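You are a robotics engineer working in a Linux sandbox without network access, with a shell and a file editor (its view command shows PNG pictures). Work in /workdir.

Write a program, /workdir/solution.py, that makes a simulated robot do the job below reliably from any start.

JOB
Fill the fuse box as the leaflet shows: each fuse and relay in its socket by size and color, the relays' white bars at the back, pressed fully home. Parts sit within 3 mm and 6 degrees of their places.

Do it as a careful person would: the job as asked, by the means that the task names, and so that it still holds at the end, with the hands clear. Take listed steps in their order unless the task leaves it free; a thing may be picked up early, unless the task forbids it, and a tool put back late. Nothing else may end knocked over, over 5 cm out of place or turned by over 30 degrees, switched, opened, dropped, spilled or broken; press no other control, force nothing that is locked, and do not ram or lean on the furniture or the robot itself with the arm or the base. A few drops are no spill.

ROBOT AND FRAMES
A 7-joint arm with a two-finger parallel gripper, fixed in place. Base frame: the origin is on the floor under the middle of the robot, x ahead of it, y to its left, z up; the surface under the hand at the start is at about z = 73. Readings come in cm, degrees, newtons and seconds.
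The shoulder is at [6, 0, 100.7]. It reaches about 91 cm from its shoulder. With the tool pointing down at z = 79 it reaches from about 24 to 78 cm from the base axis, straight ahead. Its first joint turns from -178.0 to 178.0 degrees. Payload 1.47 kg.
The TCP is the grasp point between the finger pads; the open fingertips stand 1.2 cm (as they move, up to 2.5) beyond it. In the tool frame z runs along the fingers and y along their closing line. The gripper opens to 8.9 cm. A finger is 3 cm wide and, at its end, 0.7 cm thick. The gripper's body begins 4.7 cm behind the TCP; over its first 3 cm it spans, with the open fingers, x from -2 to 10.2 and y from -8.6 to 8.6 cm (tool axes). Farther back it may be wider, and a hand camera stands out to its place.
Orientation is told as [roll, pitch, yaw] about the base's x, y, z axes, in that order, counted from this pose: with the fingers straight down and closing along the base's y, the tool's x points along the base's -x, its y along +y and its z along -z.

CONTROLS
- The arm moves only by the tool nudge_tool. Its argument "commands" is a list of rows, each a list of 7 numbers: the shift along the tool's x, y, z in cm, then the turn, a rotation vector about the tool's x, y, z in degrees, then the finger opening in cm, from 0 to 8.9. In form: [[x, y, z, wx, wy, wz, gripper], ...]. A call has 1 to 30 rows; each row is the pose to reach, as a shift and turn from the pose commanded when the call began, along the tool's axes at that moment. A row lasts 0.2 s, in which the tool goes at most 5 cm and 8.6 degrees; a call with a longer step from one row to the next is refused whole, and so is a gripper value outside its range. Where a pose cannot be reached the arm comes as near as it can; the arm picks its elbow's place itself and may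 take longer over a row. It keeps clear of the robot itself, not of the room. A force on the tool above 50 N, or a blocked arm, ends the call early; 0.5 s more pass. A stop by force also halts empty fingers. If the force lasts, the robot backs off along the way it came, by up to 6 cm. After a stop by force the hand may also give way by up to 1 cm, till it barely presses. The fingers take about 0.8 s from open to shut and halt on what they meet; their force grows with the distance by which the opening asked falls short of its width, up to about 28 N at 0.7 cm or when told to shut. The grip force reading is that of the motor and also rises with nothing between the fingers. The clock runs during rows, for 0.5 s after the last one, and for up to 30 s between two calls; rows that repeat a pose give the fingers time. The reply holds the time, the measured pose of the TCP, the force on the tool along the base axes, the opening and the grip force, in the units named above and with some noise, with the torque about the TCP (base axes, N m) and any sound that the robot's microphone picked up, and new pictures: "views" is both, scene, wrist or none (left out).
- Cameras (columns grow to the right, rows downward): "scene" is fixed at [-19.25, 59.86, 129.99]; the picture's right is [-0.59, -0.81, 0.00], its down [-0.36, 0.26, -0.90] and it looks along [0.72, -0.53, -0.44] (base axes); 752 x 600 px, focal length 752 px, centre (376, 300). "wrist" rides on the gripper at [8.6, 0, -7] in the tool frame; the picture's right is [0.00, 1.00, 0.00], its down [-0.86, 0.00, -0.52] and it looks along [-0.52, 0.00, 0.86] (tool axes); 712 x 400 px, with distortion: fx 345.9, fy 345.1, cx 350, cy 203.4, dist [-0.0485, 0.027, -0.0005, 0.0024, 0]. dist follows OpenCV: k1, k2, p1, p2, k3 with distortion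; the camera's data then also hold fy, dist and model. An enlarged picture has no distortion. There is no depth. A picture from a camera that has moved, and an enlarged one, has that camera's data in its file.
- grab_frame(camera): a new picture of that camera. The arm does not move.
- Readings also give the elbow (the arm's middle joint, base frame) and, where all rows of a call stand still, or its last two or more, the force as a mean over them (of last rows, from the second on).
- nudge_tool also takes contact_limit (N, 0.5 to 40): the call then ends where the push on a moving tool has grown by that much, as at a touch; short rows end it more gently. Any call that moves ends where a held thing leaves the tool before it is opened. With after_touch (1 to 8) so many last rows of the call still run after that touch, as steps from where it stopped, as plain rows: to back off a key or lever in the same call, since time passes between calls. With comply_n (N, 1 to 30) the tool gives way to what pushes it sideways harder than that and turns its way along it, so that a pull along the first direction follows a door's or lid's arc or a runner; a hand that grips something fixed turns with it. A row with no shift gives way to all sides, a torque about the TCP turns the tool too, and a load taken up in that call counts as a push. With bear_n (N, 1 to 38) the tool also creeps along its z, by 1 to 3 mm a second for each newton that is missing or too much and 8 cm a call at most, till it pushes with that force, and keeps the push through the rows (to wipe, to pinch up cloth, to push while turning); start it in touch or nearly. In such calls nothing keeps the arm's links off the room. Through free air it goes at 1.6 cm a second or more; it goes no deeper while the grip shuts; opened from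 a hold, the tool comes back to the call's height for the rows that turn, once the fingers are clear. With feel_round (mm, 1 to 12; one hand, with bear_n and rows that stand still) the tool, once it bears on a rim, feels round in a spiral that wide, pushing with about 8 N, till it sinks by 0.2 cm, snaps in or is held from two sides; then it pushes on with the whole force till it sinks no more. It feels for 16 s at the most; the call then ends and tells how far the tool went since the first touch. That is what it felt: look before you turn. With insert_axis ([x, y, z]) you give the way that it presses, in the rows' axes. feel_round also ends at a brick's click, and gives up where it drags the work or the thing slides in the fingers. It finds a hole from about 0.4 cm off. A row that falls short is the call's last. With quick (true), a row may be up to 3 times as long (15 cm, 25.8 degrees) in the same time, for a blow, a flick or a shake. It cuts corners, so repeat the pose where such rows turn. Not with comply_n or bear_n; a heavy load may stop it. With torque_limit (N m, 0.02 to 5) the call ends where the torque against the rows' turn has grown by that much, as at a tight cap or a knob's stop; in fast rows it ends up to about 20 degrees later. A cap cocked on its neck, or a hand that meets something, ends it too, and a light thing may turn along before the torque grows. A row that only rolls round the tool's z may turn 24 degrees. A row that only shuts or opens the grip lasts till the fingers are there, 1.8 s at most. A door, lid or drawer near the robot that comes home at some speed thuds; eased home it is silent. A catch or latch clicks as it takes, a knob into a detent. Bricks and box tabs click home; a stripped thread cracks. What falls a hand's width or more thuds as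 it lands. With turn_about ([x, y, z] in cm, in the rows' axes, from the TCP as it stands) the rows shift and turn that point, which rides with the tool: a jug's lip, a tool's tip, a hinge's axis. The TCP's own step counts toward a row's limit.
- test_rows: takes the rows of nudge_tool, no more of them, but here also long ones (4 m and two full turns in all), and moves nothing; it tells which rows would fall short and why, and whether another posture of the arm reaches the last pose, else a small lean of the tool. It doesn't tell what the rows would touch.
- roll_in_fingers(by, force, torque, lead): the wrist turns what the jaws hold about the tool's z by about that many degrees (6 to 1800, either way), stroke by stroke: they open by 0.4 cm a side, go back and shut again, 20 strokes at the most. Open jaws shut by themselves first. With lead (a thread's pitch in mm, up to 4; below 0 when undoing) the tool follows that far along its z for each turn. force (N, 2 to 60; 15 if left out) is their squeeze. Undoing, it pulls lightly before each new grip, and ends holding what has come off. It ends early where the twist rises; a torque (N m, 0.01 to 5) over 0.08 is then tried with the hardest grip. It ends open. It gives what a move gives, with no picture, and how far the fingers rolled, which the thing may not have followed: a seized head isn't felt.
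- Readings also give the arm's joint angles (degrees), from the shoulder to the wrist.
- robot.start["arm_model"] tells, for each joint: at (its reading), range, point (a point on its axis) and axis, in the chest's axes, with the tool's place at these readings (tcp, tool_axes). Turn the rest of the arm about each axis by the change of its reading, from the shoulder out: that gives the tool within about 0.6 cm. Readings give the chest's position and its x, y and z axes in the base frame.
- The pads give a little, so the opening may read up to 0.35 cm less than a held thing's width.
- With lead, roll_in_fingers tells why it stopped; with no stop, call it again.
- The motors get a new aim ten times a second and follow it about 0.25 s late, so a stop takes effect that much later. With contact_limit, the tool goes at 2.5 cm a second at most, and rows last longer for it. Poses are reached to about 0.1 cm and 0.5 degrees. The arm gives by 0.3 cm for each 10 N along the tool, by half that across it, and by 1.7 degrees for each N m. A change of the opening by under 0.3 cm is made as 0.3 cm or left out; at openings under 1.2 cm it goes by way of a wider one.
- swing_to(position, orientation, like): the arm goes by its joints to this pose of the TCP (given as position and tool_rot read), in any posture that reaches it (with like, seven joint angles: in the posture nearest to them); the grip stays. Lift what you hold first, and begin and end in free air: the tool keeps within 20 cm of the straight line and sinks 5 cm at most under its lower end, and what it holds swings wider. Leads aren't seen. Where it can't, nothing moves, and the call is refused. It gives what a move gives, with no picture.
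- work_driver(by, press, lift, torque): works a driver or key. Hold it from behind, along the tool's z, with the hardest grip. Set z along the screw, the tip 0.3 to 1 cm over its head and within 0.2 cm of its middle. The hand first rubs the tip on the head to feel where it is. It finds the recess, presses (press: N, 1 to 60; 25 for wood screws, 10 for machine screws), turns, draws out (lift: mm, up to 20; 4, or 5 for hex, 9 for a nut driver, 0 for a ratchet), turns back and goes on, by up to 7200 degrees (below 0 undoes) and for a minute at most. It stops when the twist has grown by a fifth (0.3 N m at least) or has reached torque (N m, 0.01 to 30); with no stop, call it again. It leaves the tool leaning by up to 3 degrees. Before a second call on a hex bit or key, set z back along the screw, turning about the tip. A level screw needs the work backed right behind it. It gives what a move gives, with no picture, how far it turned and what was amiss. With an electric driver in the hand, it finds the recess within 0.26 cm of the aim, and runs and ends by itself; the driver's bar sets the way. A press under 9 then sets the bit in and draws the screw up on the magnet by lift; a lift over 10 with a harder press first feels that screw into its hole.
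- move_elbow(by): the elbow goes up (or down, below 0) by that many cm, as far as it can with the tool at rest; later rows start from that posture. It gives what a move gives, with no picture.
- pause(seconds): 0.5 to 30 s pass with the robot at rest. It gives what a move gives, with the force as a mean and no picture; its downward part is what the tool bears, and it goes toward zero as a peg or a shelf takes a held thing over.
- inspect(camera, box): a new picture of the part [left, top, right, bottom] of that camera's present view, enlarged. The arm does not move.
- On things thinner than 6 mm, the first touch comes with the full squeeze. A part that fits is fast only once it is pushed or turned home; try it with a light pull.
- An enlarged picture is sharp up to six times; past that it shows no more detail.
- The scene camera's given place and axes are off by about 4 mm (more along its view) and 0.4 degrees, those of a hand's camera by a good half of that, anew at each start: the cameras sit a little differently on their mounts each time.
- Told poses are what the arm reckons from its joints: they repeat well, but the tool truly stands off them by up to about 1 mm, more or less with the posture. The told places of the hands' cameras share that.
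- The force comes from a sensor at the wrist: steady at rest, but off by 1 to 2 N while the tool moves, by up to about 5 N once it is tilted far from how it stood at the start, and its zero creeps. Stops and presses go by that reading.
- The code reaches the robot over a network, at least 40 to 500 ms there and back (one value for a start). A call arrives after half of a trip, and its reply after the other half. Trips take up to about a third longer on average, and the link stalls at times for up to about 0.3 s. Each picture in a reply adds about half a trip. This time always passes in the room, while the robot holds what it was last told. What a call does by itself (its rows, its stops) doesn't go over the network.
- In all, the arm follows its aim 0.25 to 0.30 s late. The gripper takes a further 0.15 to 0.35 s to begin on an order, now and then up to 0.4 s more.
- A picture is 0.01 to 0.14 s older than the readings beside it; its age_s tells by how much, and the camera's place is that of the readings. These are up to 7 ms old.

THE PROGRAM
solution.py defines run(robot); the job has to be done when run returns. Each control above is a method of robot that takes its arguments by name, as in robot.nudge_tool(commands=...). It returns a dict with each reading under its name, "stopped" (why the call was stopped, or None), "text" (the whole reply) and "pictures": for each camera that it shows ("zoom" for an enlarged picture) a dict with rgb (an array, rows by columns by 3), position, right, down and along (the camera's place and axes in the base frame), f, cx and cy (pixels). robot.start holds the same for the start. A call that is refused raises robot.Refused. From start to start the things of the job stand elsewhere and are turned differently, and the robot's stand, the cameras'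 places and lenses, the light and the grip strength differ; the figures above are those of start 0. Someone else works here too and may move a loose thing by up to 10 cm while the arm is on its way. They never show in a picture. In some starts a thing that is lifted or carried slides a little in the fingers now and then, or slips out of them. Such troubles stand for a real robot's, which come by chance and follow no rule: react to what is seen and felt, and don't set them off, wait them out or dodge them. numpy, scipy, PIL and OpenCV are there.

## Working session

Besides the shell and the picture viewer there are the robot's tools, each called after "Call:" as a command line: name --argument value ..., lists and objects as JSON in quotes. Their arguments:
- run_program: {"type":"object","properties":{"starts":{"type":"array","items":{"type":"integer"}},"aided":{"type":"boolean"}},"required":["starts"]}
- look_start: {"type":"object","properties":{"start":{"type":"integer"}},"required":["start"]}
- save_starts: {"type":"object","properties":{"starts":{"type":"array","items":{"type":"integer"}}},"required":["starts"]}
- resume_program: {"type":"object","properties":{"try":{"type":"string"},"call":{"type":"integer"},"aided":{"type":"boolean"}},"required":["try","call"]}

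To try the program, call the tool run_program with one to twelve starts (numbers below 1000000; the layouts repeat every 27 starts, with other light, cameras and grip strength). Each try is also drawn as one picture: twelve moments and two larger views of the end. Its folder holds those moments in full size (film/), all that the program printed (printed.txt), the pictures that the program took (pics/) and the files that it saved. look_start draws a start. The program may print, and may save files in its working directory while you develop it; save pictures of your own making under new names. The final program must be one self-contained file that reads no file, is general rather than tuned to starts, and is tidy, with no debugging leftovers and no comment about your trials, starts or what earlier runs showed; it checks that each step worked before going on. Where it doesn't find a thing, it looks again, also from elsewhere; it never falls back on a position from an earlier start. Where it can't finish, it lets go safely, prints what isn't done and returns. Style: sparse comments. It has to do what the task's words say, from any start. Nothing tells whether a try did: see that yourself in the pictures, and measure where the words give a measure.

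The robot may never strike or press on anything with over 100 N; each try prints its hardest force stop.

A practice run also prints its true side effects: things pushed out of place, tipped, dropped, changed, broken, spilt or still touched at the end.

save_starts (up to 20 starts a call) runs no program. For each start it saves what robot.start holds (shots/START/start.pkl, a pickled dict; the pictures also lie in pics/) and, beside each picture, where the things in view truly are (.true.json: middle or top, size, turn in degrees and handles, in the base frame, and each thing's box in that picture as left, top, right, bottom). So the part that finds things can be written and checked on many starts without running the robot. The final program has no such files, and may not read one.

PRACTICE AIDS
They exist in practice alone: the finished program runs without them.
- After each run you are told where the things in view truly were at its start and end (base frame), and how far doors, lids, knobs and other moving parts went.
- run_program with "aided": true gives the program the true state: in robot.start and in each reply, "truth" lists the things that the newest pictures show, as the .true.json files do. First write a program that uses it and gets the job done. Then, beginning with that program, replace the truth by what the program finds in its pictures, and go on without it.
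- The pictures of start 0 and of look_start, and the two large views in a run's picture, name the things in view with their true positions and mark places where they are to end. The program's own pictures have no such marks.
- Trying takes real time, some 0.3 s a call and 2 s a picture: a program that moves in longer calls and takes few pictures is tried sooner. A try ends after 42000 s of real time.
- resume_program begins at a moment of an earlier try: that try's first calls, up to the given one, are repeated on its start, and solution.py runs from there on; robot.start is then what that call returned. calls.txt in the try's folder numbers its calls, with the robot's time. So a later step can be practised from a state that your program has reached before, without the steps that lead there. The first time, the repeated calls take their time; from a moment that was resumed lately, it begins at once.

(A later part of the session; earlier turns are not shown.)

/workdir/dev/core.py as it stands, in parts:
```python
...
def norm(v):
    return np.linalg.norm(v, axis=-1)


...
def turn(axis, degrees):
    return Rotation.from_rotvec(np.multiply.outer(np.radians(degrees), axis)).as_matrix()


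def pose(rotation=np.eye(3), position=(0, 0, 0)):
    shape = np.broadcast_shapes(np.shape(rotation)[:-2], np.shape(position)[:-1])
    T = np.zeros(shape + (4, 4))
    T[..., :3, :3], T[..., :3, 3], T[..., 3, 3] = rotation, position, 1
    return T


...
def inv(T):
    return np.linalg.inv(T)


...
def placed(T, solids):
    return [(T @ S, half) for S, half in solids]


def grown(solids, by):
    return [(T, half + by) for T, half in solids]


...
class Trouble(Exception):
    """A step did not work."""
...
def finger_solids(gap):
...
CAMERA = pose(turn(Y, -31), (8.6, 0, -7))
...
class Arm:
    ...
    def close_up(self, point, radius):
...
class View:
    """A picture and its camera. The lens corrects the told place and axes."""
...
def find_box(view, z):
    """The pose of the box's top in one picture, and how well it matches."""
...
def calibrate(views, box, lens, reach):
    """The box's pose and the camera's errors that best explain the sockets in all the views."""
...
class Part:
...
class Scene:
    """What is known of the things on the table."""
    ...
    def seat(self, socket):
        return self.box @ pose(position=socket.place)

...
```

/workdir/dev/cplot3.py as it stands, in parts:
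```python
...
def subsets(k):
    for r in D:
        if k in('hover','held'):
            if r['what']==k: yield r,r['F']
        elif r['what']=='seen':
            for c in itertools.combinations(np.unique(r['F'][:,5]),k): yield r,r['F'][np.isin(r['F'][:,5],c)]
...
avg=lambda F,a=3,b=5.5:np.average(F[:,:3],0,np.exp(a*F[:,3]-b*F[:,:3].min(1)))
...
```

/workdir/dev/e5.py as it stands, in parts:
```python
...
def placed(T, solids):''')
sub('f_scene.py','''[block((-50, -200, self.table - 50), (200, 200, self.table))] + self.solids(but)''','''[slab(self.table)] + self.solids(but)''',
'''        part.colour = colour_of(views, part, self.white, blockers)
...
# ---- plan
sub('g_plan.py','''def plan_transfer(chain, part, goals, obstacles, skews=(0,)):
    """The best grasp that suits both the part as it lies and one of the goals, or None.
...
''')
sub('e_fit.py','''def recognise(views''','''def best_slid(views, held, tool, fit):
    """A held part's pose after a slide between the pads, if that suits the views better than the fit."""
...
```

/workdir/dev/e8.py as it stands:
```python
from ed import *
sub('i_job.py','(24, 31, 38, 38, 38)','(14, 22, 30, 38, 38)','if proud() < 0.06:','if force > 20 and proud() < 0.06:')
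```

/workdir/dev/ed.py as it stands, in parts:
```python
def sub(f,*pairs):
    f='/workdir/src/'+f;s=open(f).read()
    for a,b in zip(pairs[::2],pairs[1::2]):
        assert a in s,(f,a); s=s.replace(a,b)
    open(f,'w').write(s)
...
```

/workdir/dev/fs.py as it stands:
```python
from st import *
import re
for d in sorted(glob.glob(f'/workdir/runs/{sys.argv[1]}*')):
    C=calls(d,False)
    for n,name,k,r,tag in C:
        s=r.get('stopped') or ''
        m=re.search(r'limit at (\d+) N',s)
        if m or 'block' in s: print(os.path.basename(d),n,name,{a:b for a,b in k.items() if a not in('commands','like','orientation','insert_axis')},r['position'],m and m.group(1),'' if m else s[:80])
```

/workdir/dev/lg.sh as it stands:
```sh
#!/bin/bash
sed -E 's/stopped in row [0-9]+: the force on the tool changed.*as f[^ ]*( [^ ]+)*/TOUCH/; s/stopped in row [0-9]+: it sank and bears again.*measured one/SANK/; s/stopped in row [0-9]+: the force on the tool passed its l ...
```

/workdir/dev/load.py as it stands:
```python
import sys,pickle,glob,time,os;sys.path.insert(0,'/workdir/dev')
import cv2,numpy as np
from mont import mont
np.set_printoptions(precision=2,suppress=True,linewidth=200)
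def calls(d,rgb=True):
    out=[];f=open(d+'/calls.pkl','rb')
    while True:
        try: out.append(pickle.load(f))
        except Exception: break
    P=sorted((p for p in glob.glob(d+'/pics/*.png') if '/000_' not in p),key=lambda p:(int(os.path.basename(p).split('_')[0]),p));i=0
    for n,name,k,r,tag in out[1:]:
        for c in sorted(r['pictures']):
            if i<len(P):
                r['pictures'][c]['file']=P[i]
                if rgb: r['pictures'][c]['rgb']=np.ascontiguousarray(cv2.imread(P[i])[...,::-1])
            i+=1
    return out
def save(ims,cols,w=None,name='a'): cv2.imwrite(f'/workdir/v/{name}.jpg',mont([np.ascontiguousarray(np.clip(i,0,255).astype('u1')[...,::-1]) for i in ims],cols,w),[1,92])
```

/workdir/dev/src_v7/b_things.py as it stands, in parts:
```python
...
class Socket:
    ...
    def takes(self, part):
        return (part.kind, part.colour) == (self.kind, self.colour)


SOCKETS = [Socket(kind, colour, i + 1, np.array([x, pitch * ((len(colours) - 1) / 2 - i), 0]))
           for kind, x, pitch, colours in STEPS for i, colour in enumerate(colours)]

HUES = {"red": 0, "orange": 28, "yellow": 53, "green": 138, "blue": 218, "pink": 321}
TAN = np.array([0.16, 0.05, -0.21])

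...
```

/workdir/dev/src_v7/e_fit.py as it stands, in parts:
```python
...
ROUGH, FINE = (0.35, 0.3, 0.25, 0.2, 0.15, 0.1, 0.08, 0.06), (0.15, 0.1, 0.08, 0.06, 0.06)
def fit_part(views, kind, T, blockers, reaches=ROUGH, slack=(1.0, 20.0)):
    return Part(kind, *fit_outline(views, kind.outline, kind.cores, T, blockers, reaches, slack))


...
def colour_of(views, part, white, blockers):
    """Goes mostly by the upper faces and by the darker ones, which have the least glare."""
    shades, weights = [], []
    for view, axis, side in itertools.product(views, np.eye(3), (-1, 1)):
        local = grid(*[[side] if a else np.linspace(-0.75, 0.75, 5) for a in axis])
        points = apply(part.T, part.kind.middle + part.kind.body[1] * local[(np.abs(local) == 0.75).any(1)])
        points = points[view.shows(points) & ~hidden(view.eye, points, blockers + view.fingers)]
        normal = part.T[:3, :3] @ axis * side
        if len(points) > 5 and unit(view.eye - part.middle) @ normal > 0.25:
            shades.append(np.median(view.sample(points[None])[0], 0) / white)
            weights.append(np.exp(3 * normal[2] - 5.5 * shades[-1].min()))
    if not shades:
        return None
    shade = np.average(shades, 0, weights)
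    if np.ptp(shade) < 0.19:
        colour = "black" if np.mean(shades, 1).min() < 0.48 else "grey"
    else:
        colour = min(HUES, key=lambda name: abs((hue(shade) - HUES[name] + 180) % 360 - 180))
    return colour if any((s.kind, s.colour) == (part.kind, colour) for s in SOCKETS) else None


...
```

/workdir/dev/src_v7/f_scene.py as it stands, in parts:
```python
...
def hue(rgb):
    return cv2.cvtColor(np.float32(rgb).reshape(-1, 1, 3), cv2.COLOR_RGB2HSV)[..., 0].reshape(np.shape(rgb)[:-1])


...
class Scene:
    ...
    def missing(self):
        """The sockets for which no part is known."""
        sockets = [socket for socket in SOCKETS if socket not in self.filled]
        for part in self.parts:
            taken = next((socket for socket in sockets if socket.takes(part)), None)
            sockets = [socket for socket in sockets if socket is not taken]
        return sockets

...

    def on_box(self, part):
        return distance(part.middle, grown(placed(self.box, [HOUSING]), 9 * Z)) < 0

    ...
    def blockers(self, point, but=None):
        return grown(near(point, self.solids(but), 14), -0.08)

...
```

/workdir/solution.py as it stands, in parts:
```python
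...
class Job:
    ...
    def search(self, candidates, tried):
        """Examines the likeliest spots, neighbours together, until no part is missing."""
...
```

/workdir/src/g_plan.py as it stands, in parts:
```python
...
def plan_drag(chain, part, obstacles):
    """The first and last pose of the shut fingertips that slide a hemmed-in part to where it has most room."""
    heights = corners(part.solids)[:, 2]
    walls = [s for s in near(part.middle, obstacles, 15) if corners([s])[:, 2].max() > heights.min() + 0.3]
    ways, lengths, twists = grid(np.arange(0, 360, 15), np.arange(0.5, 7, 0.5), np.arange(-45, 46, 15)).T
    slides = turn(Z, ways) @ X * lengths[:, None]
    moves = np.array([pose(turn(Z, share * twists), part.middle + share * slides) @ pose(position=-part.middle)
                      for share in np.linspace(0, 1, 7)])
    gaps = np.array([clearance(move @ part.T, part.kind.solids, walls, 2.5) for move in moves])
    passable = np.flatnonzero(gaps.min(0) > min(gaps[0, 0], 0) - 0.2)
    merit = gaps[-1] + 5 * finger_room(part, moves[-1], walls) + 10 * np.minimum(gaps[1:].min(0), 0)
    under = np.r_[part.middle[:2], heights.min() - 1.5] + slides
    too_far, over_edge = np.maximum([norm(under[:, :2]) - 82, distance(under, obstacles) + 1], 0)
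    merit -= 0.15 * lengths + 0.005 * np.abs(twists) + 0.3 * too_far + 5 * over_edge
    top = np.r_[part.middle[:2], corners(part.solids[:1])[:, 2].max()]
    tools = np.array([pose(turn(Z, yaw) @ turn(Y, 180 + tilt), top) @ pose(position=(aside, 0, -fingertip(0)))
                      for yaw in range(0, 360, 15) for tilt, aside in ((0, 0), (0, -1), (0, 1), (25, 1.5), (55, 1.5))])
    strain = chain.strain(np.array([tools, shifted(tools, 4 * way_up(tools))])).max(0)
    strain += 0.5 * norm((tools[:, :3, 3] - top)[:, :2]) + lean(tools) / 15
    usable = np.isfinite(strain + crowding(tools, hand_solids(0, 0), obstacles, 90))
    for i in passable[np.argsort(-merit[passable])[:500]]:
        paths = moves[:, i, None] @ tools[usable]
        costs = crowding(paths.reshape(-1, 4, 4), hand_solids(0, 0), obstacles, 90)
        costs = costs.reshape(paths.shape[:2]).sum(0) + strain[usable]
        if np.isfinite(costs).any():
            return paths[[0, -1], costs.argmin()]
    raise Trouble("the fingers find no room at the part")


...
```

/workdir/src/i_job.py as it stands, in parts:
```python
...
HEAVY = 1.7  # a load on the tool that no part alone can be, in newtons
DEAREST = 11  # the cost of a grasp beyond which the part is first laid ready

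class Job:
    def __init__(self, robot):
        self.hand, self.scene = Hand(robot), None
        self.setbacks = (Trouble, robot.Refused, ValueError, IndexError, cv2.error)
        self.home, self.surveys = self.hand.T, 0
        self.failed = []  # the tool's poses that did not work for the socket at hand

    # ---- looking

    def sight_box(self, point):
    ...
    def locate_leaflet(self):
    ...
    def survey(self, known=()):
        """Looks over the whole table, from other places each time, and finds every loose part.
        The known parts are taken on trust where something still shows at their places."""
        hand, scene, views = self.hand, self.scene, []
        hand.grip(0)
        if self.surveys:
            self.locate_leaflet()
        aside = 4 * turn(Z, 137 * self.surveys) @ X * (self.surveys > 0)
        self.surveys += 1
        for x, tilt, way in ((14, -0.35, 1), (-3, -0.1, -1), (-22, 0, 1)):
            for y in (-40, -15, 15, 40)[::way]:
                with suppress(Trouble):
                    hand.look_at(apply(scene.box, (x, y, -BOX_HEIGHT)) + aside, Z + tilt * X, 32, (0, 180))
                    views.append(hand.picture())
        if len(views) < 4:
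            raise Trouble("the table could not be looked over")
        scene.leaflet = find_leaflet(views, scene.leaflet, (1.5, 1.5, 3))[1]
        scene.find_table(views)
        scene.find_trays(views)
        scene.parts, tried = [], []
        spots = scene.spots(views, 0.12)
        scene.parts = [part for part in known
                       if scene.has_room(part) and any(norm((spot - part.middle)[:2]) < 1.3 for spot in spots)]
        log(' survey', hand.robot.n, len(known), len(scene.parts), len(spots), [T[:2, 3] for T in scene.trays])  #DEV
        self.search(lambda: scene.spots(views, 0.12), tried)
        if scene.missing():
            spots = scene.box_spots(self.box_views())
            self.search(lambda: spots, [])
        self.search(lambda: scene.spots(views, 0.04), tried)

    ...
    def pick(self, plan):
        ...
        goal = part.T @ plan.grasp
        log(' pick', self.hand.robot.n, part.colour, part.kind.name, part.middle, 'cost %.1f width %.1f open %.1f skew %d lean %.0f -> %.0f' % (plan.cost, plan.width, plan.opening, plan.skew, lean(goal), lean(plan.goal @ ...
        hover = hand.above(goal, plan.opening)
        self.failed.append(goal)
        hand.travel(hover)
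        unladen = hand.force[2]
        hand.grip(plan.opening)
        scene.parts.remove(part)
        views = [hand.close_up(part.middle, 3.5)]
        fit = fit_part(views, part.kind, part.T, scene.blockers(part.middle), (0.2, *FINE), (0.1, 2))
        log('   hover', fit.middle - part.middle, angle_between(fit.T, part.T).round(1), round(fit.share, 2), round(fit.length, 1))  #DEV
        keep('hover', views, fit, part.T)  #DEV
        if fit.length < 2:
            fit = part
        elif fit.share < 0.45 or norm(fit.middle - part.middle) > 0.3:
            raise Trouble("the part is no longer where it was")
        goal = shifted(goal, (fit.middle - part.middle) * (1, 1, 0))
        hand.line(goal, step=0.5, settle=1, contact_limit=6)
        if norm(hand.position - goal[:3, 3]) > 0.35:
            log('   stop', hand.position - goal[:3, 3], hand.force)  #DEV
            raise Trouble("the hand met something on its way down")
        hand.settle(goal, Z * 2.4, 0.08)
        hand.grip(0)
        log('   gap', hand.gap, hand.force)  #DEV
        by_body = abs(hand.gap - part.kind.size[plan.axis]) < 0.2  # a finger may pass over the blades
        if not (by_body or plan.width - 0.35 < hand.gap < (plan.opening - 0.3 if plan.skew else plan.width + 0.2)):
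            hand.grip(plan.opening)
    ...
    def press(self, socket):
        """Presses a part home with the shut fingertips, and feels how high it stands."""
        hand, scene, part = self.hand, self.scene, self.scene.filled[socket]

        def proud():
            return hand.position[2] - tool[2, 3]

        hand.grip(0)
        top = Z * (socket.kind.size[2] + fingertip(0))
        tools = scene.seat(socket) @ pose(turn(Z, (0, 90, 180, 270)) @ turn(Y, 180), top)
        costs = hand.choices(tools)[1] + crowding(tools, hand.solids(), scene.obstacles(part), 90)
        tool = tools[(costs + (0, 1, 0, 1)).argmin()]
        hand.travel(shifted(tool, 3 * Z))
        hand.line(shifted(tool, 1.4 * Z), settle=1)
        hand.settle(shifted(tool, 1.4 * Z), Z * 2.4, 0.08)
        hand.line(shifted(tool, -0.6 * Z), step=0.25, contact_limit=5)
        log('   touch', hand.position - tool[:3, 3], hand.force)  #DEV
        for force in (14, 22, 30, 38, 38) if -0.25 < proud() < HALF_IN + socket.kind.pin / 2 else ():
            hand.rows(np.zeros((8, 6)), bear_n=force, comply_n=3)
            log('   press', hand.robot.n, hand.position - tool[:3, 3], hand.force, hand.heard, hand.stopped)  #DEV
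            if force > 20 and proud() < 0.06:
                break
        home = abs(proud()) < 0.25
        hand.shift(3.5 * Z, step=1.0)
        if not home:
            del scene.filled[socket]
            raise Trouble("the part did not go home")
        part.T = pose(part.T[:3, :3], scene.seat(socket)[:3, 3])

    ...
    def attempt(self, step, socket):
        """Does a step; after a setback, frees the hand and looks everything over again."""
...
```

```bash
cd /workdir/dev; python - <<'E'
from ed import sub
sub('g_plan.py','for share in np.linspace(0, 1, 7)])','for share in np.linspace(0, 1, 25)])','paths = moves[:, i, None] @','paths = moves[::4, i, None] @')
sub('e_fit.py','''        colour = min(HUES, key=lambda name: abs((hue(shade) - HUES[name] + 180) % 360 - 180))
''','''        hues, saturations = np.transpose(list(COLOURS.values()))
        misses = np.abs((hue(shade) - hues + 180) % 360 - 180) + 40 * np.abs(np.ptp(shade) / shade.max() - saturations)
        colour = list(COLOURS)[misses.argmin()]
''')
sub('b_things.py','''HUES = {"red": 0, "orange": 28, "yellow": 53, "green": 138, "blue": 218, "pink": 321}
''','''# Hue and saturation. Pink takes on red from a tray beside it.
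COLOURS = {"red": (0, 0.55), "orange": (25, 0.55), "yellow": (53, 0.55), "green": (130, 0.55),
           "blue": (218, 0.55), "pink": (340, 0.3)}
''')
sub('f_scene.py','''    def on_box(self, part):''','''    def surplus(self, part):
        """Whether more parts like this one are known than there are sockets left for them."""
        alike = [other for other in self.parts if (other.kind, other.colour) == (part.kind, part.colour)]
        return len(alike) > sum(socket.takes(part) for socket in SOCKETS if socket not in self.filled)

    def on_box(self, part):''')
sub('i_job.py','''        The known parts are taken on trust where something still shows at their places."""
        hand, scene, views = self.hand, self.scene, []
''','''        The known parts are taken on trust where something still shows at their places."""
        hand, scene, views = self.hand, self.scene, []
        known = [part for part in known if not scene.surplus(part)]
''','''        views = [hand.close_up(part.middle, 3.5)]
        fit = fit_part(views, part.kind, part.T, scene.blockers(part.middle), (0.2, *FINE), (0.1, 2))
''','''        views, blockers = [hand.close_up(part.middle, 3.5)], scene.blockers(part.middle)
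        fit = fit_part(views, part.kind, part.T, blockers, (0.2, *FINE), (0.1, 2))
''','''            raise Trouble("the part is no longer where it was")
''','''            raise Trouble("the part is no longer where it was")
        elif colour_of(views, fit, scene.white, blockers) not in (part.colour, None):
            raise Trouble("the part shows another colour from close by")
''','''                self.failed = []
                for _ in range(tries):
                    if socket not in self.scene.filled:
''','''                self.failed, vain_searches = [], 0
                for _ in range(tries):
                    vain_searches += socket in self.scene.missing()
                    if socket not in self.scene.filled and vain_searches <= tries / 2:
''')
E
./build.sh; cat > cplot4.py <<'E'
from cplot3 import *
def cls(F):
    shade=avg(F)
    if np.ptp(shade)<0.19: return ("black" if F[:,:3].mean(1).min()<0.48 else "grey"),99
    hues, saturations = np.transpose(list(COLOURS.values()))
    m = np.abs((hue(shade) - hues + 180) % 360 - 180) + 40 * np.abs(np.ptp(shade) / shade.max() - saturations)
    return list(COLOURS)[m.argmin()],np.diff(np.sort(m))[0]
for k in (3,2,1,'hover'):
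    bad=collections.Counter();mg=collections.defaultdict(lambda:99);n=0
    for r,F in subsets(k):
        c,m=cls(F);n+=1
        if c!=r['colour']: bad[r['kind'],r['colour'],c]+=1
        else: mg[c]=min(mg[c],round(float(m),1))
    print(k,n,dict(bad),dict(mg))
E
python cplot4.py
```

```text
3 1452 {} {'black': 99, 'blue': 80.6, 'grey': 99, 'green': 69.0, 'yellow': 17.4, 'orange': 16.8, 'pink': 27.6, 'red': 20.2}
2 4455 {} {'black': 99, 'blue': 79.0, 'grey': 99, 'green': 31.4, 'yellow': 9.1, 'orange': 15.5, 'pink': 26.1, 'red': 8.3}
1 4555 {('small relay', 'black', 'grey'): 2, ('maxi fuse', 'yellow', 'black'): 3, ('cartridge fuse', 'green', 'yellow'): 1} {'black': 99, 'blue': 78.7, 'grey': 99, 'green': 20.9, 'yellow': 7.8, 'orange': 14.2, 'pink': 16.0, 'red': 7.0}
hover 1322 {('cartridge fuse', 'pink', 'grey'): 1} {'black': 99, 'grey': 99, 'blue': 68.1, 'pink': 26.1, 'green': 50.8, 'red': 17.6, 'yellow': 21.9, 'orange': 14.6}
```

```bash
cd /workdir/dev; export OMP_NUM_THREADS=1 OPENBLAS_NUM_THREADS=1; timeout 300 python drop.py 0 0 1108 8 97 | sed 's/  drag//' | paste -sd'|'; mv ../runs/037_start224 /tmp/037_start224; python meas.py 037; python ends.py 037; mv /tmp/037_start224 ../runs/
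```

```text
 [-0.  -0.5] 0.0 lean 55.0 0.5s| [-0.25 -0.43] 15.0 lean 0.0 0.5s| [-6.5 -0. ] 0.0 lean 0.0 0.8s|1108 cartridge fuse 3 (red) [3.78 0.67 0.65] [0. 1. 0.] ok 3 16s| [ 0.35 -0.35] 15.0 lean 0.0 1.9s| [ 0.  -0.5] 15.0 lean 0.0 0.5s| [-6.5  0. ] 15.0 lean 25.0 0.8s|8 cartridge fuse 5 (yellow) [1.64 0.92 0.65] [0. 1. 0.] ok 3 21s| [-0.13  0.48] 30.0 lean 25.0 0.9s| [-6.5  0. ] 0.0 lean 25.0 0.5s|97 cartridge fuse 5 (yellow) [ 1.5  -0.43  0.65] [0. 1. 0.] ok 2 15s|[(('ok', 2), 1), (('ok', 3), 2)]
start216 all: xy max 0.07, z -0.08..0.05, turn max 2.6, share min 0.67 | maxi z [ 0.02 -0.02 -0.03 -0.04 -0.06  0.02]
start218 all: xy max 0.10, z -0.11..0.06, turn max 2.6, share min 0.66 | maxi z [ 0.06  0.03 -0.04 -0.05 -0.07 -0.05]
start219 all: xy max 0.07, z -0.08..0.02, turn max 3.0, share min 0.67 | maxi z [-0.04 -0.01 -0.02 -0.04 -0.02 -0.02]
start220 all: xy max 0.08, z -0.08..0.04, turn max 2.2, share min 0.65 | maxi z [-0.02 -0.04 -0.01 -0.03 -0.02  0.04]
start223 all: xy max 0.07, z -0.12..0.00, turn max 3.0, share min 0.62 | maxi z [-0.06 -0.11 -0.07 -0.03 -0.06 -0.06]
start225 all: xy max 0.07, z -0.10..0.04, turn max 2.4, share min 0.65 | maxi z [ 0.01 -0.02 -0.03 -0.01 -0.01 -0.03]
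start226 all: xy max 0.10, z -0.12..0.06, turn max 3.8, share min 0.57 | maxi z [-0.05 -0.01 -0.03 -0.02 -0.01 -0.07]
start228 all: xy max 0.12, z -0.13..0.06, turn max 5.2, share min 0.58 | maxi z [-0.   -0.01 -0.03 -0.01  0.05  0.06]
```

Call:
run_program --starts '[219,224]' --aided true

```text
start 219: the program ran to its end; ended at 2902 s after 1435 calls; force stops 2, the hardest at 54 N; side effects: none; picture: runs/038_start219/film.png
truly, at the start (base frame, cm): black large relay middle [45.6, -41.0, 74.4], turned -175.0 degrees; grey large relay middle [54.2, -47.5, 74.4], turned -6.0 degrees; grey large relay middle [64.0, 22.1, 75.5], turned -179.0 degrees; black large relay middle [69.8, 16.5, 75.5], turned -179.0 degrees; blue small relay middle [69.1, -27.7, 75.5], turned 180.0 degrees; black small relay middle [48.1, 28.6, 73.8], turned 172.0 degrees; blue small relay middle [74.9, -50.4, 73.8], turned 43.0 degrees; black small relay middle [77.7, 24.7, 73.8], turned -115.0 degrees; pink cartridge fuse middle [74.8, -32.7, 73.6], turned -39.0 degrees; green cartridge fuse middle [67.0, 36.7, 73.6], turned 68.0 degrees; red cartridge fuse middle [47.2, 37.6, 73.6], turned -132.0 degrees; pink cartridge fuse middle [65.5, 45.3, 73.6], turned 103.0 degrees; yellow cartridge fuse middle [58.6, 13.3, 75.3], turned -89.0 degrees; green cartridge fuse middle [64.2, 16.3, 75.3], turned -89.0 degrees; orange maxi fuse middle [46.6, -29.4, 73.4], turned 40.0 degrees; yellow maxi fuse middle [63.5, -27.7, 75.3], turned -90.0 degrees
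truly, at the end (base frame, cm): black large relay middle [70.7, -12.8, 78.0], turned 180.0 degrees; grey large relay middle [70.7, -7.6, 78.0], turned 180.0 degrees; grey large relay middle [70.7, -2.4, 78.0], turned -180.0 degrees; black large relay middle [70.7, 2.8, 78.0], turned 180.0 degrees; blue small relay middle [66.5, 2.8, 78.0], turned 179.0 degrees; black small relay middle [66.5, -12.8, 78.0], turned 180.0 degrees; blue small relay middle [66.5, -7.6, 78.0], turned 180.0 degrees; black small relay middle [66.5, -2.4, 78.0], turned -180.0 degrees; pink cartridge fuse middle [62.7, 3.5, 77.7], turned 0.0 degrees; green cartridge fuse middle [62.7, -13.5, 77.8], turned 179.0 degrees; red cartridge fuse middle [62.7, -3.3, 77.8], turned -180.0 degrees; pink cartridge fuse middle [62.7, -6.7, 77.8], turned 180.0 degrees; yellow cartridge fuse middle [62.7, -10.1, 77.8], turned 0.0 degrees; green cartridge fuse middle [62.7, 0.1, 77.8], turned 0.0 degrees; orange maxi fuse middle [58.5, -10.1, 77.7], turned 180.0 degrees; yellow maxi fuse middle [58.5, 0.1, 77.7], turned 180.0 degrees
maxi fuse 3 (blue): the part slipped out of the fingers
Every socket is filled.

start 224: the program ran to its end; ended at 2431 s after 1424 calls; force stops 1, the hardest at 50 N; side effects: none; picture: runs/038_start224/film.png
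truly, at the start (base frame, cm): black large relay middle [47.9, -43.8, 74.4], turned 6.0 degrees; grey large relay middle [62.2, -43.5, 74.4], turned -59.0 degrees; grey large relay middle [58.5, 28.5, 75.5], turned -180.0 degrees; black large relay middle [75.6, 22.2, 74.4], turned -29.0 degrees; blue small relay middle [64.1, -22.7, 75.5], turned -180.0 degrees; black small relay middle [40.4, 25.8, 73.8], turned 122.0 degrees; blue small relay middle [64.1, -34.3, 75.5], turned -90.0 degrees; black small relay middle [69.7, 28.1, 73.8], turned -10.0 degrees; pink cartridge fuse middle [77.4, -30.2, 73.6], turned 113.0 degrees; green cartridge fuse middle [64.1, 34.3, 75.3], turned 90.0 degrees; red cartridge fuse middle [42.5, 34.5, 73.6], turned 7.0 degrees; pink cartridge fuse middle [58.5, 34.3, 75.3], turned 90.0 degrees; yellow cartridge fuse middle [39.2, 5.4, 73.6], turned -146.0 degrees; green cartridge fuse middle [62.2, 15.8, 73.6], turned 17.0 degrees; orange maxi fuse middle [35.4, -24.4, 73.4], turned 42.0 degrees; yellow maxi fuse middle [58.5, -22.7, 75.3], turned -90.0 degrees
truly, at the end (base frame, cm): black large relay middle [65.7, -7.8, 78.0], turned -180.0 degrees; grey large relay middle [65.7, -2.6, 78.0], turned -180.0 degrees; grey large relay middle [65.7, 2.6, 78.0], turned -180.0 degrees; black large relay middle [65.7, 7.8, 78.0], turned 180.0 degrees; blue small relay middle [61.5, -2.6, 78.0], turned 180.0 degrees; black small relay middle [61.5, -7.8, 78.0], turned -179.0 degrees; blue small relay middle [61.5, 7.8, 78.0], turned 180.0 degrees; black small relay middle [61.5, 2.6, 78.0], turned 179.0 degrees; pink cartridge fuse middle [57.7, -1.7, 77.8], turned -180.0 degrees; green cartridge fuse middle [57.7, 5.1, 77.8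], turned -180.0 degrees; red cartridge fuse middle [57.7, 1.7, 77.8], turned 180.0 degrees; pink cartridge fuse middle [57.7, 8.5, 77.8], turned -180.0 degrees; yellow cartridge fuse middle [57.7, -5.1, 77.8], turned -180.0 degrees; green cartridge fuse middle [57.7, -8.5, 77.8], turned -180.0 degrees; orange maxi fuse middle [53.5, -5.1, 77.7], turned 180.0 degrees; yellow maxi fuse middle [53.5, 5.1, 77.7], turned -180.0 degrees
cartridge fuse 3 (red): the part is no longer where it was
Every socket is filled.
```

```bash
cd /workdir; echo 'def run(robot):
    print(robot.start["text"][:300])' > solution.py; cd dev; for r in 025 026 031 034 038; do python fs.py $r; done | awk '$NF>55 || !/bear_n/' | cut -c1-200; python - <<'E'
from st import *
import re,collections
cnt=collections.defaultdict(list)
for d in sorted(glob.glob('/workdir/runs/03[1458]*')):
    C=calls(d,False)
    for (n0,_,_,r0,_),(n,name,k,r,tag) in zip(C,C[1:]):
        if 'comply_n' in k and 'clock' in r0:
            m=re.search(r'limit at (\d+) N',r.get('stopped') or '')
            cnt[k['bear_n']].append((int(m.group(1)) if m else 0,r['clock']-r0['clock'],r0['position'][2]-r['position'][2],r['wrist_force'][2],'snap' in r['text'] or 'click' in r['text']))
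for f,v in sorted(cnt.items()):
    v=np.array(v);s=v[:,0]>0;print(f,len(v),'stops',s.sum(),sorted(v[s,0])[-5:],'dur',np.percentile(v[~s,1],[0,50,100]),np.percentile(v[s,1],[0,50,100]) if s.any() else '','snaps',v[:,4].sum(),'end force',np.percentile(v[~s,3],[0,5,50,95,100]))
E
```

```text
026_start41 261 nudge_tool {'bear_n': 30, 'comply_n': 3} [75.79, -7.36, 82.22] 56 
031_start170 1155 nudge_tool {'bear_n': 38, 'comply_n': 3} [65.75, 2.61, 82.23] 68 
034_start170 1342 nudge_tool {'bear_n': 38, 'comply_n': 3} [61.47, -2.52, 82.23] 57 
14 519 stops 0 [] dur [2.1 2.3 2.8]  snaps 78.0 end force [ 9.5 11.9 13.5 14.7 15.7]
22 519 stops 8 [np.float64(50.0), np.float64(50.0), np.float64(50.0), np.float64(50.0), np.float64(50.0)] dur [2.1 2.4 2.7] [1.3 1.7 2.7] snaps 207.0 end force [15.4  19.8  21.5  22.75 23.7 ]
30 228 stops 45 [np.float64(50.0), np.float64(50.0), np.float64(50.0), np.float64(50.0), np.float64(52.0)] dur [2.1 2.3 2.7] [0.9 1.3 2.8] snaps 197.0 end force [23.7  27.61 29.1  30.39 31.4 ]
38 33 stops 9 [np.float64(54.0), np.float64(54.0), np.float64(57.0), np.float64(57.0), np.float64(68.0)] dur [2.2 2.3 2.7] [1.1 1.2 1.4] snaps 25.0 end force [35.7  36.06 37.55 38.51 39.  ]
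```

Call:
resume_program --try "037_start219" --call 800

```text
start 219: the program ran to its end; ended at 1578 s after 0 calls; force stops 1, the hardest at 75 N; side effects: w micro is still touched; picture: runs/039_start219/film.png
truly, at the start (base frame, cm): black large relay middle [45.6, -41.0, 74.4], turned -175.0 degrees; grey large relay middle [54.2, -47.5, 74.4], turned -6.0 degrees; grey large relay middle [64.0, 22.1, 75.5], turned -179.0 degrees; black large relay middle [69.8, 16.5, 75.5], turned -179.0 degrees; blue small relay middle [69.1, -27.7, 75.5], turned 180.0 degrees; black small relay middle [48.1, 28.6, 73.8], turned 172.0 degrees; blue small relay middle [74.9, -50.4, 73.8], turned 43.0 degrees; black small relay middle [77.7, 24.7, 73.8], turned -115.0 degrees; pink cartridge fuse middle [74.8, -32.7, 73.6], turned -39.0 degrees; green cartridge fuse middle [67.0, 36.7, 73.6], turned 68.0 degrees; red cartridge fuse middle [47.2, 37.6, 73.6], turned -132.0 degrees; pink cartridge fuse middle [65.5, 45.3, 73.6], turned 103.0 degrees; yellow cartridge fuse middle [58.6, 13.3, 75.3], turned -89.0 degrees; green cartridge fuse middle [64.2, 16.3, 75.3], turned -89.0 degrees; orange maxi fuse middle [46.6, -29.4, 73.4], turned 40.0 degrees; yellow maxi fuse middle [63.5, -27.7, 75.3], turned -90.0 degrees
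truly, at the end (base frame, cm): black large relay middle [70.7, -12.8, 78.0], turned -180.0 degrees; grey large relay middle [70.7, -7.6, 78.0], turned 179.0 degrees; grey large relay middle [70.7, -2.4, 78.0], turned 180.0 degrees; black large relay middle [70.7, 2.8, 78.0], turned 180.0 degrees; blue small relay middle [66.5, 2.8, 78.0], turned -180.0 degrees; black small relay middle [66.5, -12.8, 79.4], turned -179.0 degrees; blue small relay middle [66.5, -7.6, 78.0], turned 180.0 degrees; black small relay middle [66.5, -2.4, 78.0], turned -180.0 degrees; pink cartridge fuse middle [74.8, -32.7, 73.6], turned -39.0 degrees; green cartridge fuse middle [67.0, 36.7, 73.6], turned 68.0 degrees; red cartridge fuse middle [47.2, 37.6, 73.6], turned -132.0 degrees; pink cartridge fuse middle [65.5, 45.3, 73.6], turned 103.0 degrees; yellow cartridge fuse middle [58.6, 13.3, 75.3], turned -89.0 degrees; green cartridge fuse middle [64.2, 16.3, 75.3], turned -89.0 degrees; orange maxi fuse middle [46.6, -29.4, 73.4], turned 40.0 degrees; yellow maxi fuse middle [63.5, -27.7, 75.3], turned -90.0 degrees
2.00 times; it has an f, cx and cy of its own
```

```bash
cd /workdir; python - <<'E'
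L=[l.split() for l in open('runs/037_start219/calls.txt')][:800]
t=[float(l[1]) for l in L];import re
s=''.join({'nudge_tool':'n','swing_to':'s','pause':'p','inspect':'i','grab_frame':'g'}[l[3]] for l in L)
for m in re.finditer(r'sp(n{5,})',s):
    a,b=m.span(1);print(a+1,[(i+1,round(t[i]-t[i-1],1)) for i in range(a,b)])
E
cd dev; ./lg.sh 031_start170 | grep -B5 'press 1155'; ./lg.sh 038_start219 | grep -E 'SOCKET|press' | head -32 | cut -c1-100
```

```text
265 [(265, 1.4), (266, 1.4), (267, 2.3), (268, 2.6), (269, 2.6), (270, 2.6), (271, 1.8)]
303 [(303, 1.4), (304, 2.4), (305, 2.6), (306, 2.6), (307, 1.7)]
349 [(349, 1.3), (350, 2.4), (351, 2.6), (352, 2.6), (353, 2.6), (354, 1.9)]
394 [(394, 1.4), (395, 2.3), (396, 2.6), (397, 2.6), (398, 2.5), (399, 1.4), (400, 1.8)]
432 [(432, 1.3), (433, 2.2), (434, 2.6), (435, 2.7), (436, 2.6), (437, 1.8)]
504 [(504, 1.3), (505, 2.4), (506, 2.6), (507, 2.6), (508, 2.5), (509, 2.6), (510, 1.8)]
585 [(585, 1.4), (586, 2.2), (587, 2.6), (588, 2.6), (589, 2.6), (590, 2.6), (591, 1.8)]
 settle [ 0.04 -0.02 0.03] 0.39
 touch [ 0.03 -0.01 0.39] [0.4 0.4 1.2]
 press 1152 [ 0.07 -0.05 0.35] [-1.8 -0.2 12.7] None
 press 1153 [ 0.11 -0.03 0.32] [-1.9 0.2 21.5] None
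 press 1154 [ 0.09 -0.01 0.22] [-2.5 0.1 30.3] None
 press 1155 [ 0.07 -0.04 -0.17] [-0.2 0.2 1.7] snap LIMIT 68
SOCKET large relay 1 (black) call 247 time (334, 75, 213)
 press 280 [-0.02 -0.08 0.54] [-4. -0.2 14.4] None
 press 281 [ 0.02 -0.1 0.48] [-3.1 0.4 21.8] None
 press 282 [ 0.05 -0.1 0.37] [-2.6 0.2 29.2] None
 press 283 [-0.03 -0.09 -0.01] [-1.4 0.3 37.1] snap None
SOCKET large relay 2 (grey) call 284 time (410, 81, 213)
 press 315 [ 0.02 -0.02 0.48] [-1.7 0.4 11.9] None
 press 316 [ 0.01 -0.07 -0. ] [-4.9 0.9 21.9] snap None
SOCKET large relay 3 (grey) call 317 time (477, 88, 213)
 press 357 [0.12 0.01 0.54] [-2.2 1.6 13.7] None
 press 358 [0.16 0.02 0.43] [-1.7 1.6 21.9] None
 press 359 [ 0.11 0.03 -0.01] [-0.7 1.3 28.3] snap None
SOCKET large relay 4 (black) call 360 time (551, 92, 213)
 press 403 [ 0.09 -0.06 0.54] [-3.1 1.3 14.4] None
 press 404 [ 0.11 -0.05 0.47] [-2.3 1.7 22.1] None
 press 405 [ 0.15 -0.06 0.35] [-2.1 1.9 29.7] None
 press 406 [ 0.14 0.01 -0.02] [-1.8 2.4 37.1] snap None
SOCKET small relay 1 (blue) call 407 time (634, 97, 213)
 press 442 [ 0.05 -0.05 0.5 ] [-4.1 0.8 13.5] None
 press 443 [ 0.04 -0.07 0.47] [-2.6 1.5 21.8] None
 press 444 [ 0.01 -0.07 -0.02] [-4.9 0.8 31.3] snap None
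SOCKET small relay 2 (black) call 445 time (721, 105, 220)
 press 512 [ 0.08 -0.01 0.53] [-2.1 1.3 13.5] None
 press 513 [ 0.1 -0.04 0.46] [-1.9 1.2 21.8] None
 press 514 [ 0.09 -0.02 0.37] [-2.8 1.8 29.6] None
 press 515 [-0. -0.03 0.01] [0.1 1.4 1. ] snap LIMIT 54
SOCKET small relay 3 (blue) call 516 time (845, 123, 228)
 press 589 [ 0.16 -0.08 0.55] [-1.5 2. 13.4] None
 press 590 [ 0.2 -0.06 0.47] [-0.9 1.9 20.3] None
 press 591 [ 0.17 -0.08 0.39] [-1.1 1.9 28.6] None
 press 592 [ 0.16 -0.05 -0.03] [-1.3 1.7 37.7] snap None
SOCKET small relay 4 (black) call 593 time (983, 140, 228)
```

```bash
cd /workdir; cat > solution.py <<'E'
def run(robot):
    r=robot.start;print(r['position'],r['wrist_force'])
    for _ in range(2):
        r=robot.nudge_tool(commands=[[0,0,0.04*min(i+1,6),0,0,0,0] for i in range(8)])
        print(r['position'],r['wrist_force'],r['stopped'],'snap' in r['text'])
    r=robot.nudge_tool(commands=[[0,0,-0.875*(i+1),0,0,0,0] for i in range(4)])
    print(r['position'],r['wrist_force'],r['stopped'])
E
```

```text
(no output)
```

Call:
resume_program --try "037_start219" --call 398

```text
start 219: the program ran to its end; ended at 755 s after 3 calls; force stops 1, the hardest at 65 N; side effects: none; picture: runs/040_start219/film.png
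truly, at the start (base frame, cm): black large relay middle [45.6, -41.0, 74.4], turned -175.0 degrees; grey large relay middle [54.2, -47.5, 74.4], turned -6.0 degrees; grey large relay middle [64.0, 22.1, 75.5], turned -179.0 degrees; black large relay middle [69.8, 16.5, 75.5], turned -179.0 degrees; blue small relay middle [69.1, -27.7, 75.5], turned 180.0 degrees; black small relay middle [48.1, 28.6, 73.8], turned 172.0 degrees; blue small relay middle [74.9, -50.4, 73.8], turned 43.0 degrees; black small relay middle [77.7, 24.7, 73.8], turned -115.0 degrees; pink cartridge fuse middle [74.8, -32.7, 73.6], turned -39.0 degrees; green cartridge fuse middle [67.0, 36.7, 73.6], turned 68.0 degrees; red cartridge fuse middle [47.2, 37.6, 73.6], turned -132.0 degrees; pink cartridge fuse middle [65.5, 45.3, 73.6], turned 103.0 degrees; yellow cartridge fuse middle [58.6, 13.3, 75.3], turned -89.0 degrees; green cartridge fuse middle [64.2, 16.3, 75.3], turned -89.0 degrees; orange maxi fuse middle [46.6, -29.4, 73.4], turned 40.0 degrees; yellow maxi fuse middle [63.5, -27.7, 75.3], turned -90.0 degrees
truly, at the end (base frame, cm): black large relay middle [70.7, -12.8, 78.0], turned -180.0 degrees; grey large relay middle [70.7, -7.6, 78.0], turned 179.0 degrees; grey large relay middle [70.7, -2.4, 78.0], turned 180.0 degrees; black large relay middle [70.7, 2.8, 78.0], turned 180.0 degrees; blue small relay middle [69.1, -27.7, 75.5], turned 180.0 degrees; black small relay middle [48.1, 28.6, 73.8], turned 172.0 degrees; blue small relay middle [74.9, -50.4, 73.8], turned 43.0 degrees; black small relay middle [77.7, 24.7, 73.8], turned -115.0 degrees; pink cartridge fuse middle [74.8, -32.7, 73.6], turned -39.0 degrees; green cartridge fuse middle [67.0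, 36.7, 73.6], turned 68.0 degrees; red cartridge fuse middle [47.2, 37.6, 73.6], turned -132.0 degrees; pink cartridge fuse middle [65.5, 45.3, 73.6], turned 103.0 degrees; yellow cartridge fuse middle [58.6, 13.3, 75.3], turned -89.0 degrees; green cartridge fuse middle [64.2, 16.3, 75.3], turned -89.0 degrees; orange maxi fuse middle [46.6, -29.4, 73.4], turned 40.0 degrees; yellow maxi fuse middle [63.5, -27.7, 75.3], turned -90.0 degrees
[70.73, -12.75, 82.62] [-2.3, 1.7, 29.2]
[70.72, -12.73, 82.29] [0.4, 1.4, 0.9] stopped in row 6: the force on the tool passed its limit at 65 N (the readings are from after the stop); the commanded pose is now the measured one True
[70.76, -12.77, 82.27] [-2.4, 2.0, 5.6] None False
[70.76, -12.76, 85.57] [-0.1, 1.2, 0.5] None
```

```bash
cd /workdir; cat > solution.py <<'E'
def run(robot):
    r=robot.start;print(r['position'],r['wrist_force'])
    for f in (33,35.5,38):
        r=robot.nudge_tool(commands=[[0,0,0,0,0,0,0] for i in range(8)],bear_n=f,comply_n=3)
        print(f,r['position'],r['wrist_force'],r['stopped'],'snap' in r['text'])
        if 'snap' in r['text']: break
    r=robot.nudge_tool(commands=[[0,0,-0.875*(i+1),0,0,0,0] for i in range(4)])
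E
```

```text
(no output)
```

Call:
resume_program --try "037_start219" --call 398

```text
start 219: the program ran to its end; ended at 753 s after 2 calls; force stops 0; side effects: none; picture: runs/041_start219/film.png
truly, at the start (base frame, cm): black large relay middle [45.6, -41.0, 74.4], turned -175.0 degrees; grey large relay middle [54.2, -47.5, 74.4], turned -6.0 degrees; grey large relay middle [64.0, 22.1, 75.5], turned -179.0 degrees; black large relay middle [69.8, 16.5, 75.5], turned -179.0 degrees; blue small relay middle [69.1, -27.7, 75.5], turned 180.0 degrees; black small relay middle [48.1, 28.6, 73.8], turned 172.0 degrees; blue small relay middle [74.9, -50.4, 73.8], turned 43.0 degrees; black small relay middle [77.7, 24.7, 73.8], turned -115.0 degrees; pink cartridge fuse middle [74.8, -32.7, 73.6], turned -39.0 degrees; green cartridge fuse middle [67.0, 36.7, 73.6], turned 68.0 degrees; red cartridge fuse middle [47.2, 37.6, 73.6], turned -132.0 degrees; pink cartridge fuse middle [65.5, 45.3, 73.6], turned 103.0 degrees; yellow cartridge fuse middle [58.6, 13.3, 75.3], turned -89.0 degrees; green cartridge fuse middle [64.2, 16.3, 75.3], turned -89.0 degrees; orange maxi fuse middle [46.6, -29.4, 73.4], turned 40.0 degrees; yellow maxi fuse middle [63.5, -27.7, 75.3], turned -90.0 degrees
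truly, at the end (base frame, cm): black large relay middle [70.7, -12.8, 78.0], turned -180.0 degrees; grey large relay middle [70.7, -7.6, 78.0], turned 179.0 degrees; grey large relay middle [70.7, -2.4, 78.0], turned 180.0 degrees; black large relay middle [70.7, 2.8, 78.0], turned 180.0 degrees; blue small relay middle [69.1, -27.7, 75.5], turned 180.0 degrees; black small relay middle [48.1, 28.6, 73.8], turned 172.0 degrees; blue small relay middle [74.9, -50.4, 73.8], turned 43.0 degrees; black small relay middle [77.7, 24.7, 73.8], turned -115.0 degrees; pink cartridge fuse middle [74.8, -32.7, 73.6], turned -39.0 degrees; green cartridge fuse middle [67.0, 36.7, 73.6], turned 68.0 degrees; red cartridge fuse middle [47.2, 37.6, 73.6], turned -132.0 degrees; pink cartridge fuse middle [65.5, 45.3, 73.6], turned 103.0 degrees; yellow cartridge fuse middle [58.6, 13.3, 75.3], turned -89.0 degrees; green cartridge fuse middle [64.2, 16.3, 75.3], turned -89.0 degrees; orange maxi fuse middle [46.6, -29.4, 73.4], turned 40.0 degrees; yellow maxi fuse middle [63.5, -27.7, 75.3], turned -90.0 degrees
[70.73, -12.75, 82.62] [-2.3, 1.7, 29.2]
33 [70.67, -12.74, 82.25] [-1.0, 1.2, 31.9] None True
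```

```bash
cd /workdir/dev; python - <<'E'
from ed import sub
sub('i_job.py','for force in (14, 22, 30, 38, 38) if','for force in PUSHES if','''DEAREST = 11''','''PUSHES = (14, 20, 23, 26, 29, 32, 35, 38, 38)  # in small steps, so that a part snaps home gently
DEAREST = 11''')
E
cat mkres.py; sed -n 1360,1368p ../runs/037_start226/calls.txt | paste -sd'|'; python - <<'E'
L=[l.split() for l in open('/workdir/runs/037_start226/calls.txt')]
s=''.join({'nudge_tool':'n','swing_to':'s','pause':'p','inspect':'i','grab_frame':'g'}[l[3]] for l in L)
import re
print([m.span() for m in re.finditer(r'(s+pg){12,}',s)])
E
cat > mk226.py <<'E'
from st import *
import json
d='/workdir/runs/037_start226'
def V(p,lens=np.zeros(6)):
    t=json.load(open(p[:-3]+'json'));t['rgb']=np.ascontiguousarray(cv2.imread(p)[...,::-1])
    v=View(t,lens);v.fingers=grown(placed(v.T@inv(CAMERA@pose(turn(Z,90))),finger_solids(0)),0.15);return v
P=sorted(glob.glob(d+'/pics/*_wrist.png'),key=lambda p:int(os.path.basename(p).split('_')[0]))
W=[V(p) for p in P[:24]]
box=max((find_box(w,77.23) for w in W[1:5]),key=lambda s:s[0])[1]
cal=[w for w in W if norm(w.eye-box[:3,3])<28.5][:6];lens=np.zeros(6)
for reach in (0.8,0.3): box,lens=calibrate(cal,box,lens,reach)
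open('x226.py','w').write(f'''
def _work3(self):
    self.hand.lens = np.array({lens.tolist()}); self.hand.scene = self.scene = s = Scene(np.array({box.tolist()}))
    s.filled = {{o: Part(o.kind, s.seat(o), 1, 1, o.colour) for o in SOCKETS[:12]}}
    self.locate_leaflet(); self.survey()
    for _ in range(4):
        if SOCKETS[12] not in s.filled: self.attempt(self.fill, SOCKETS[12])
Job.work = _work3
''')
E
python mk226.py; ./build.sh dev/x226.py
```

```text
from st import *
import base64,zlib
# mkres.py RUN N SOCKETINDEX... -> res.py
st=[s for s in states(sys.argv[1]) if s[0]>=int(sys.argv[2])][0];print('call',st[0])
open('/workdir/dev/res.py','w').write(f'''
import base64, zlib
def _work3(self):
    restore(self, _pk.loads(zlib.decompress(base64.b64decode({base64.b64encode(zlib.compress(pickle.dumps(st)))!r}))))
    for socket in [SOCKETS[i] for i in {[int(a) for a in sys.argv[3:]]}]:
        self.failed = []
        for _ in range(4):
            if socket not in self.scene.filled: self.attempt(self.fill, socket)
Job.work = _work3
''')
1360 2197.5 s pause|1361 2197.6 s inspect|1362 2200.1 s swing_to|1363 2201.7 s swing_to|1364 2202.8 s pause|1365 2202.9 s inspect|1366 2204.2 s swing_to|1367 2206.7 s swing_to|1368 2208.2 s swing_to
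[(2, 105), (539, 603), (1072, 1123), (1289, 1340), (1521, 1585)]
```

Call:
resume_program --try "037_start226" --call 1122 --aided true

```text
start 226: the program ran to its end; ended at 2251 s after 270 calls; force stops 0; side effects: none; picture: runs/042_start226/film.png
truly, at the start (base frame, cm): black large relay middle [47.9, -42.5, 74.4], turned 4.0 degrees; grey large relay middle [47.8, -47.6, 74.4], turned 6.0 degrees; grey large relay middle [63.5, 23.5, 75.5], turned -180.0 degrees; black large relay middle [77.4, 10.8, 74.4], turned -123.0 degrees; blue small relay middle [75.9, -24.7, 73.8], turned -139.0 degrees; black small relay middle [40.1, 21.0, 73.8], turned 131.0 degrees; blue small relay middle [66.3, -45.6, 73.8], turned -89.0 degrees; black small relay middle [69.1, 23.5, 75.5], turned 90.0 degrees; pink cartridge fuse middle [76.4, -33.3, 73.6], turned 147.0 degrees; green cartridge fuse middle [73.7, 23.8, 73.6], turned -124.0 degrees; red cartridge fuse middle [58.0, 36.3, 73.6], turned 112.0 degrees; pink cartridge fuse middle [63.5, 29.3, 75.3], turned 90.0 degrees; yellow cartridge fuse middle [40.9, 1.1, 73.6], turned 120.0 degrees; green cartridge fuse middle [63.5, 17.7, 75.3], turned -90.0 degrees; orange maxi fuse middle [52.6, -37.1, 73.4], turned 154.0 degrees; yellow maxi fuse middle [63.5, -27.7, 75.3], turned -90.0 degrees
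truly, at the end (base frame, cm): black large relay middle [70.7, 2.8, 78.0], turned 180.0 degrees; grey large relay middle [70.7, -7.6, 78.0], turned 180.0 degrees; grey large relay middle [70.7, -2.4, 78.0], turned -180.0 degrees; black large relay middle [70.7, -12.8, 78.0], turned 180.0 degrees; blue small relay middle [66.5, -7.6, 78.0], turned -180.0 degrees; black small relay middle [66.5, -12.8, 78.0], turned 179.0 degrees; blue small relay middle [66.5, 2.8, 78.0], turned -180.0 degrees; black small relay middle [66.5, -2.4, 78.0], turned -180.0 degrees; pink cartridge fuse middle [62.7, -6.7, 77.7], turned -180.0 degrees; green cartridge fuse middle [73.7, 23.8, 73.6], turned -124.0 degrees; red cartridge fuse middle [62.7, -3.3, 77.8], turned -180.0 degrees; pink cartridge fuse middle [62.7, 3.5, 77.8], turned 180.0 degrees; yellow cartridge fuse middle [62.7, -10.1, 77.8], turned 0.0 degrees; green cartridge fuse middle [62.7, 0.1, 77.8], turned 0.0 degrees; yellow maxi fuse middle [63.5, -27.7, 75.3], turned -90.0 degrees; blue maxi fuse middle [40.4, 11.4, 73.4], turned -144.0 degrees
Not done: cartridge fuse 6 (green), maxi fuse 1 (orange), maxi fuse 2 (yellow), maxi fuse 3 (blue), maxi fuse 4 (green), maxi fuse 5 (orange), maxi fuse 6 (yellow)
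```

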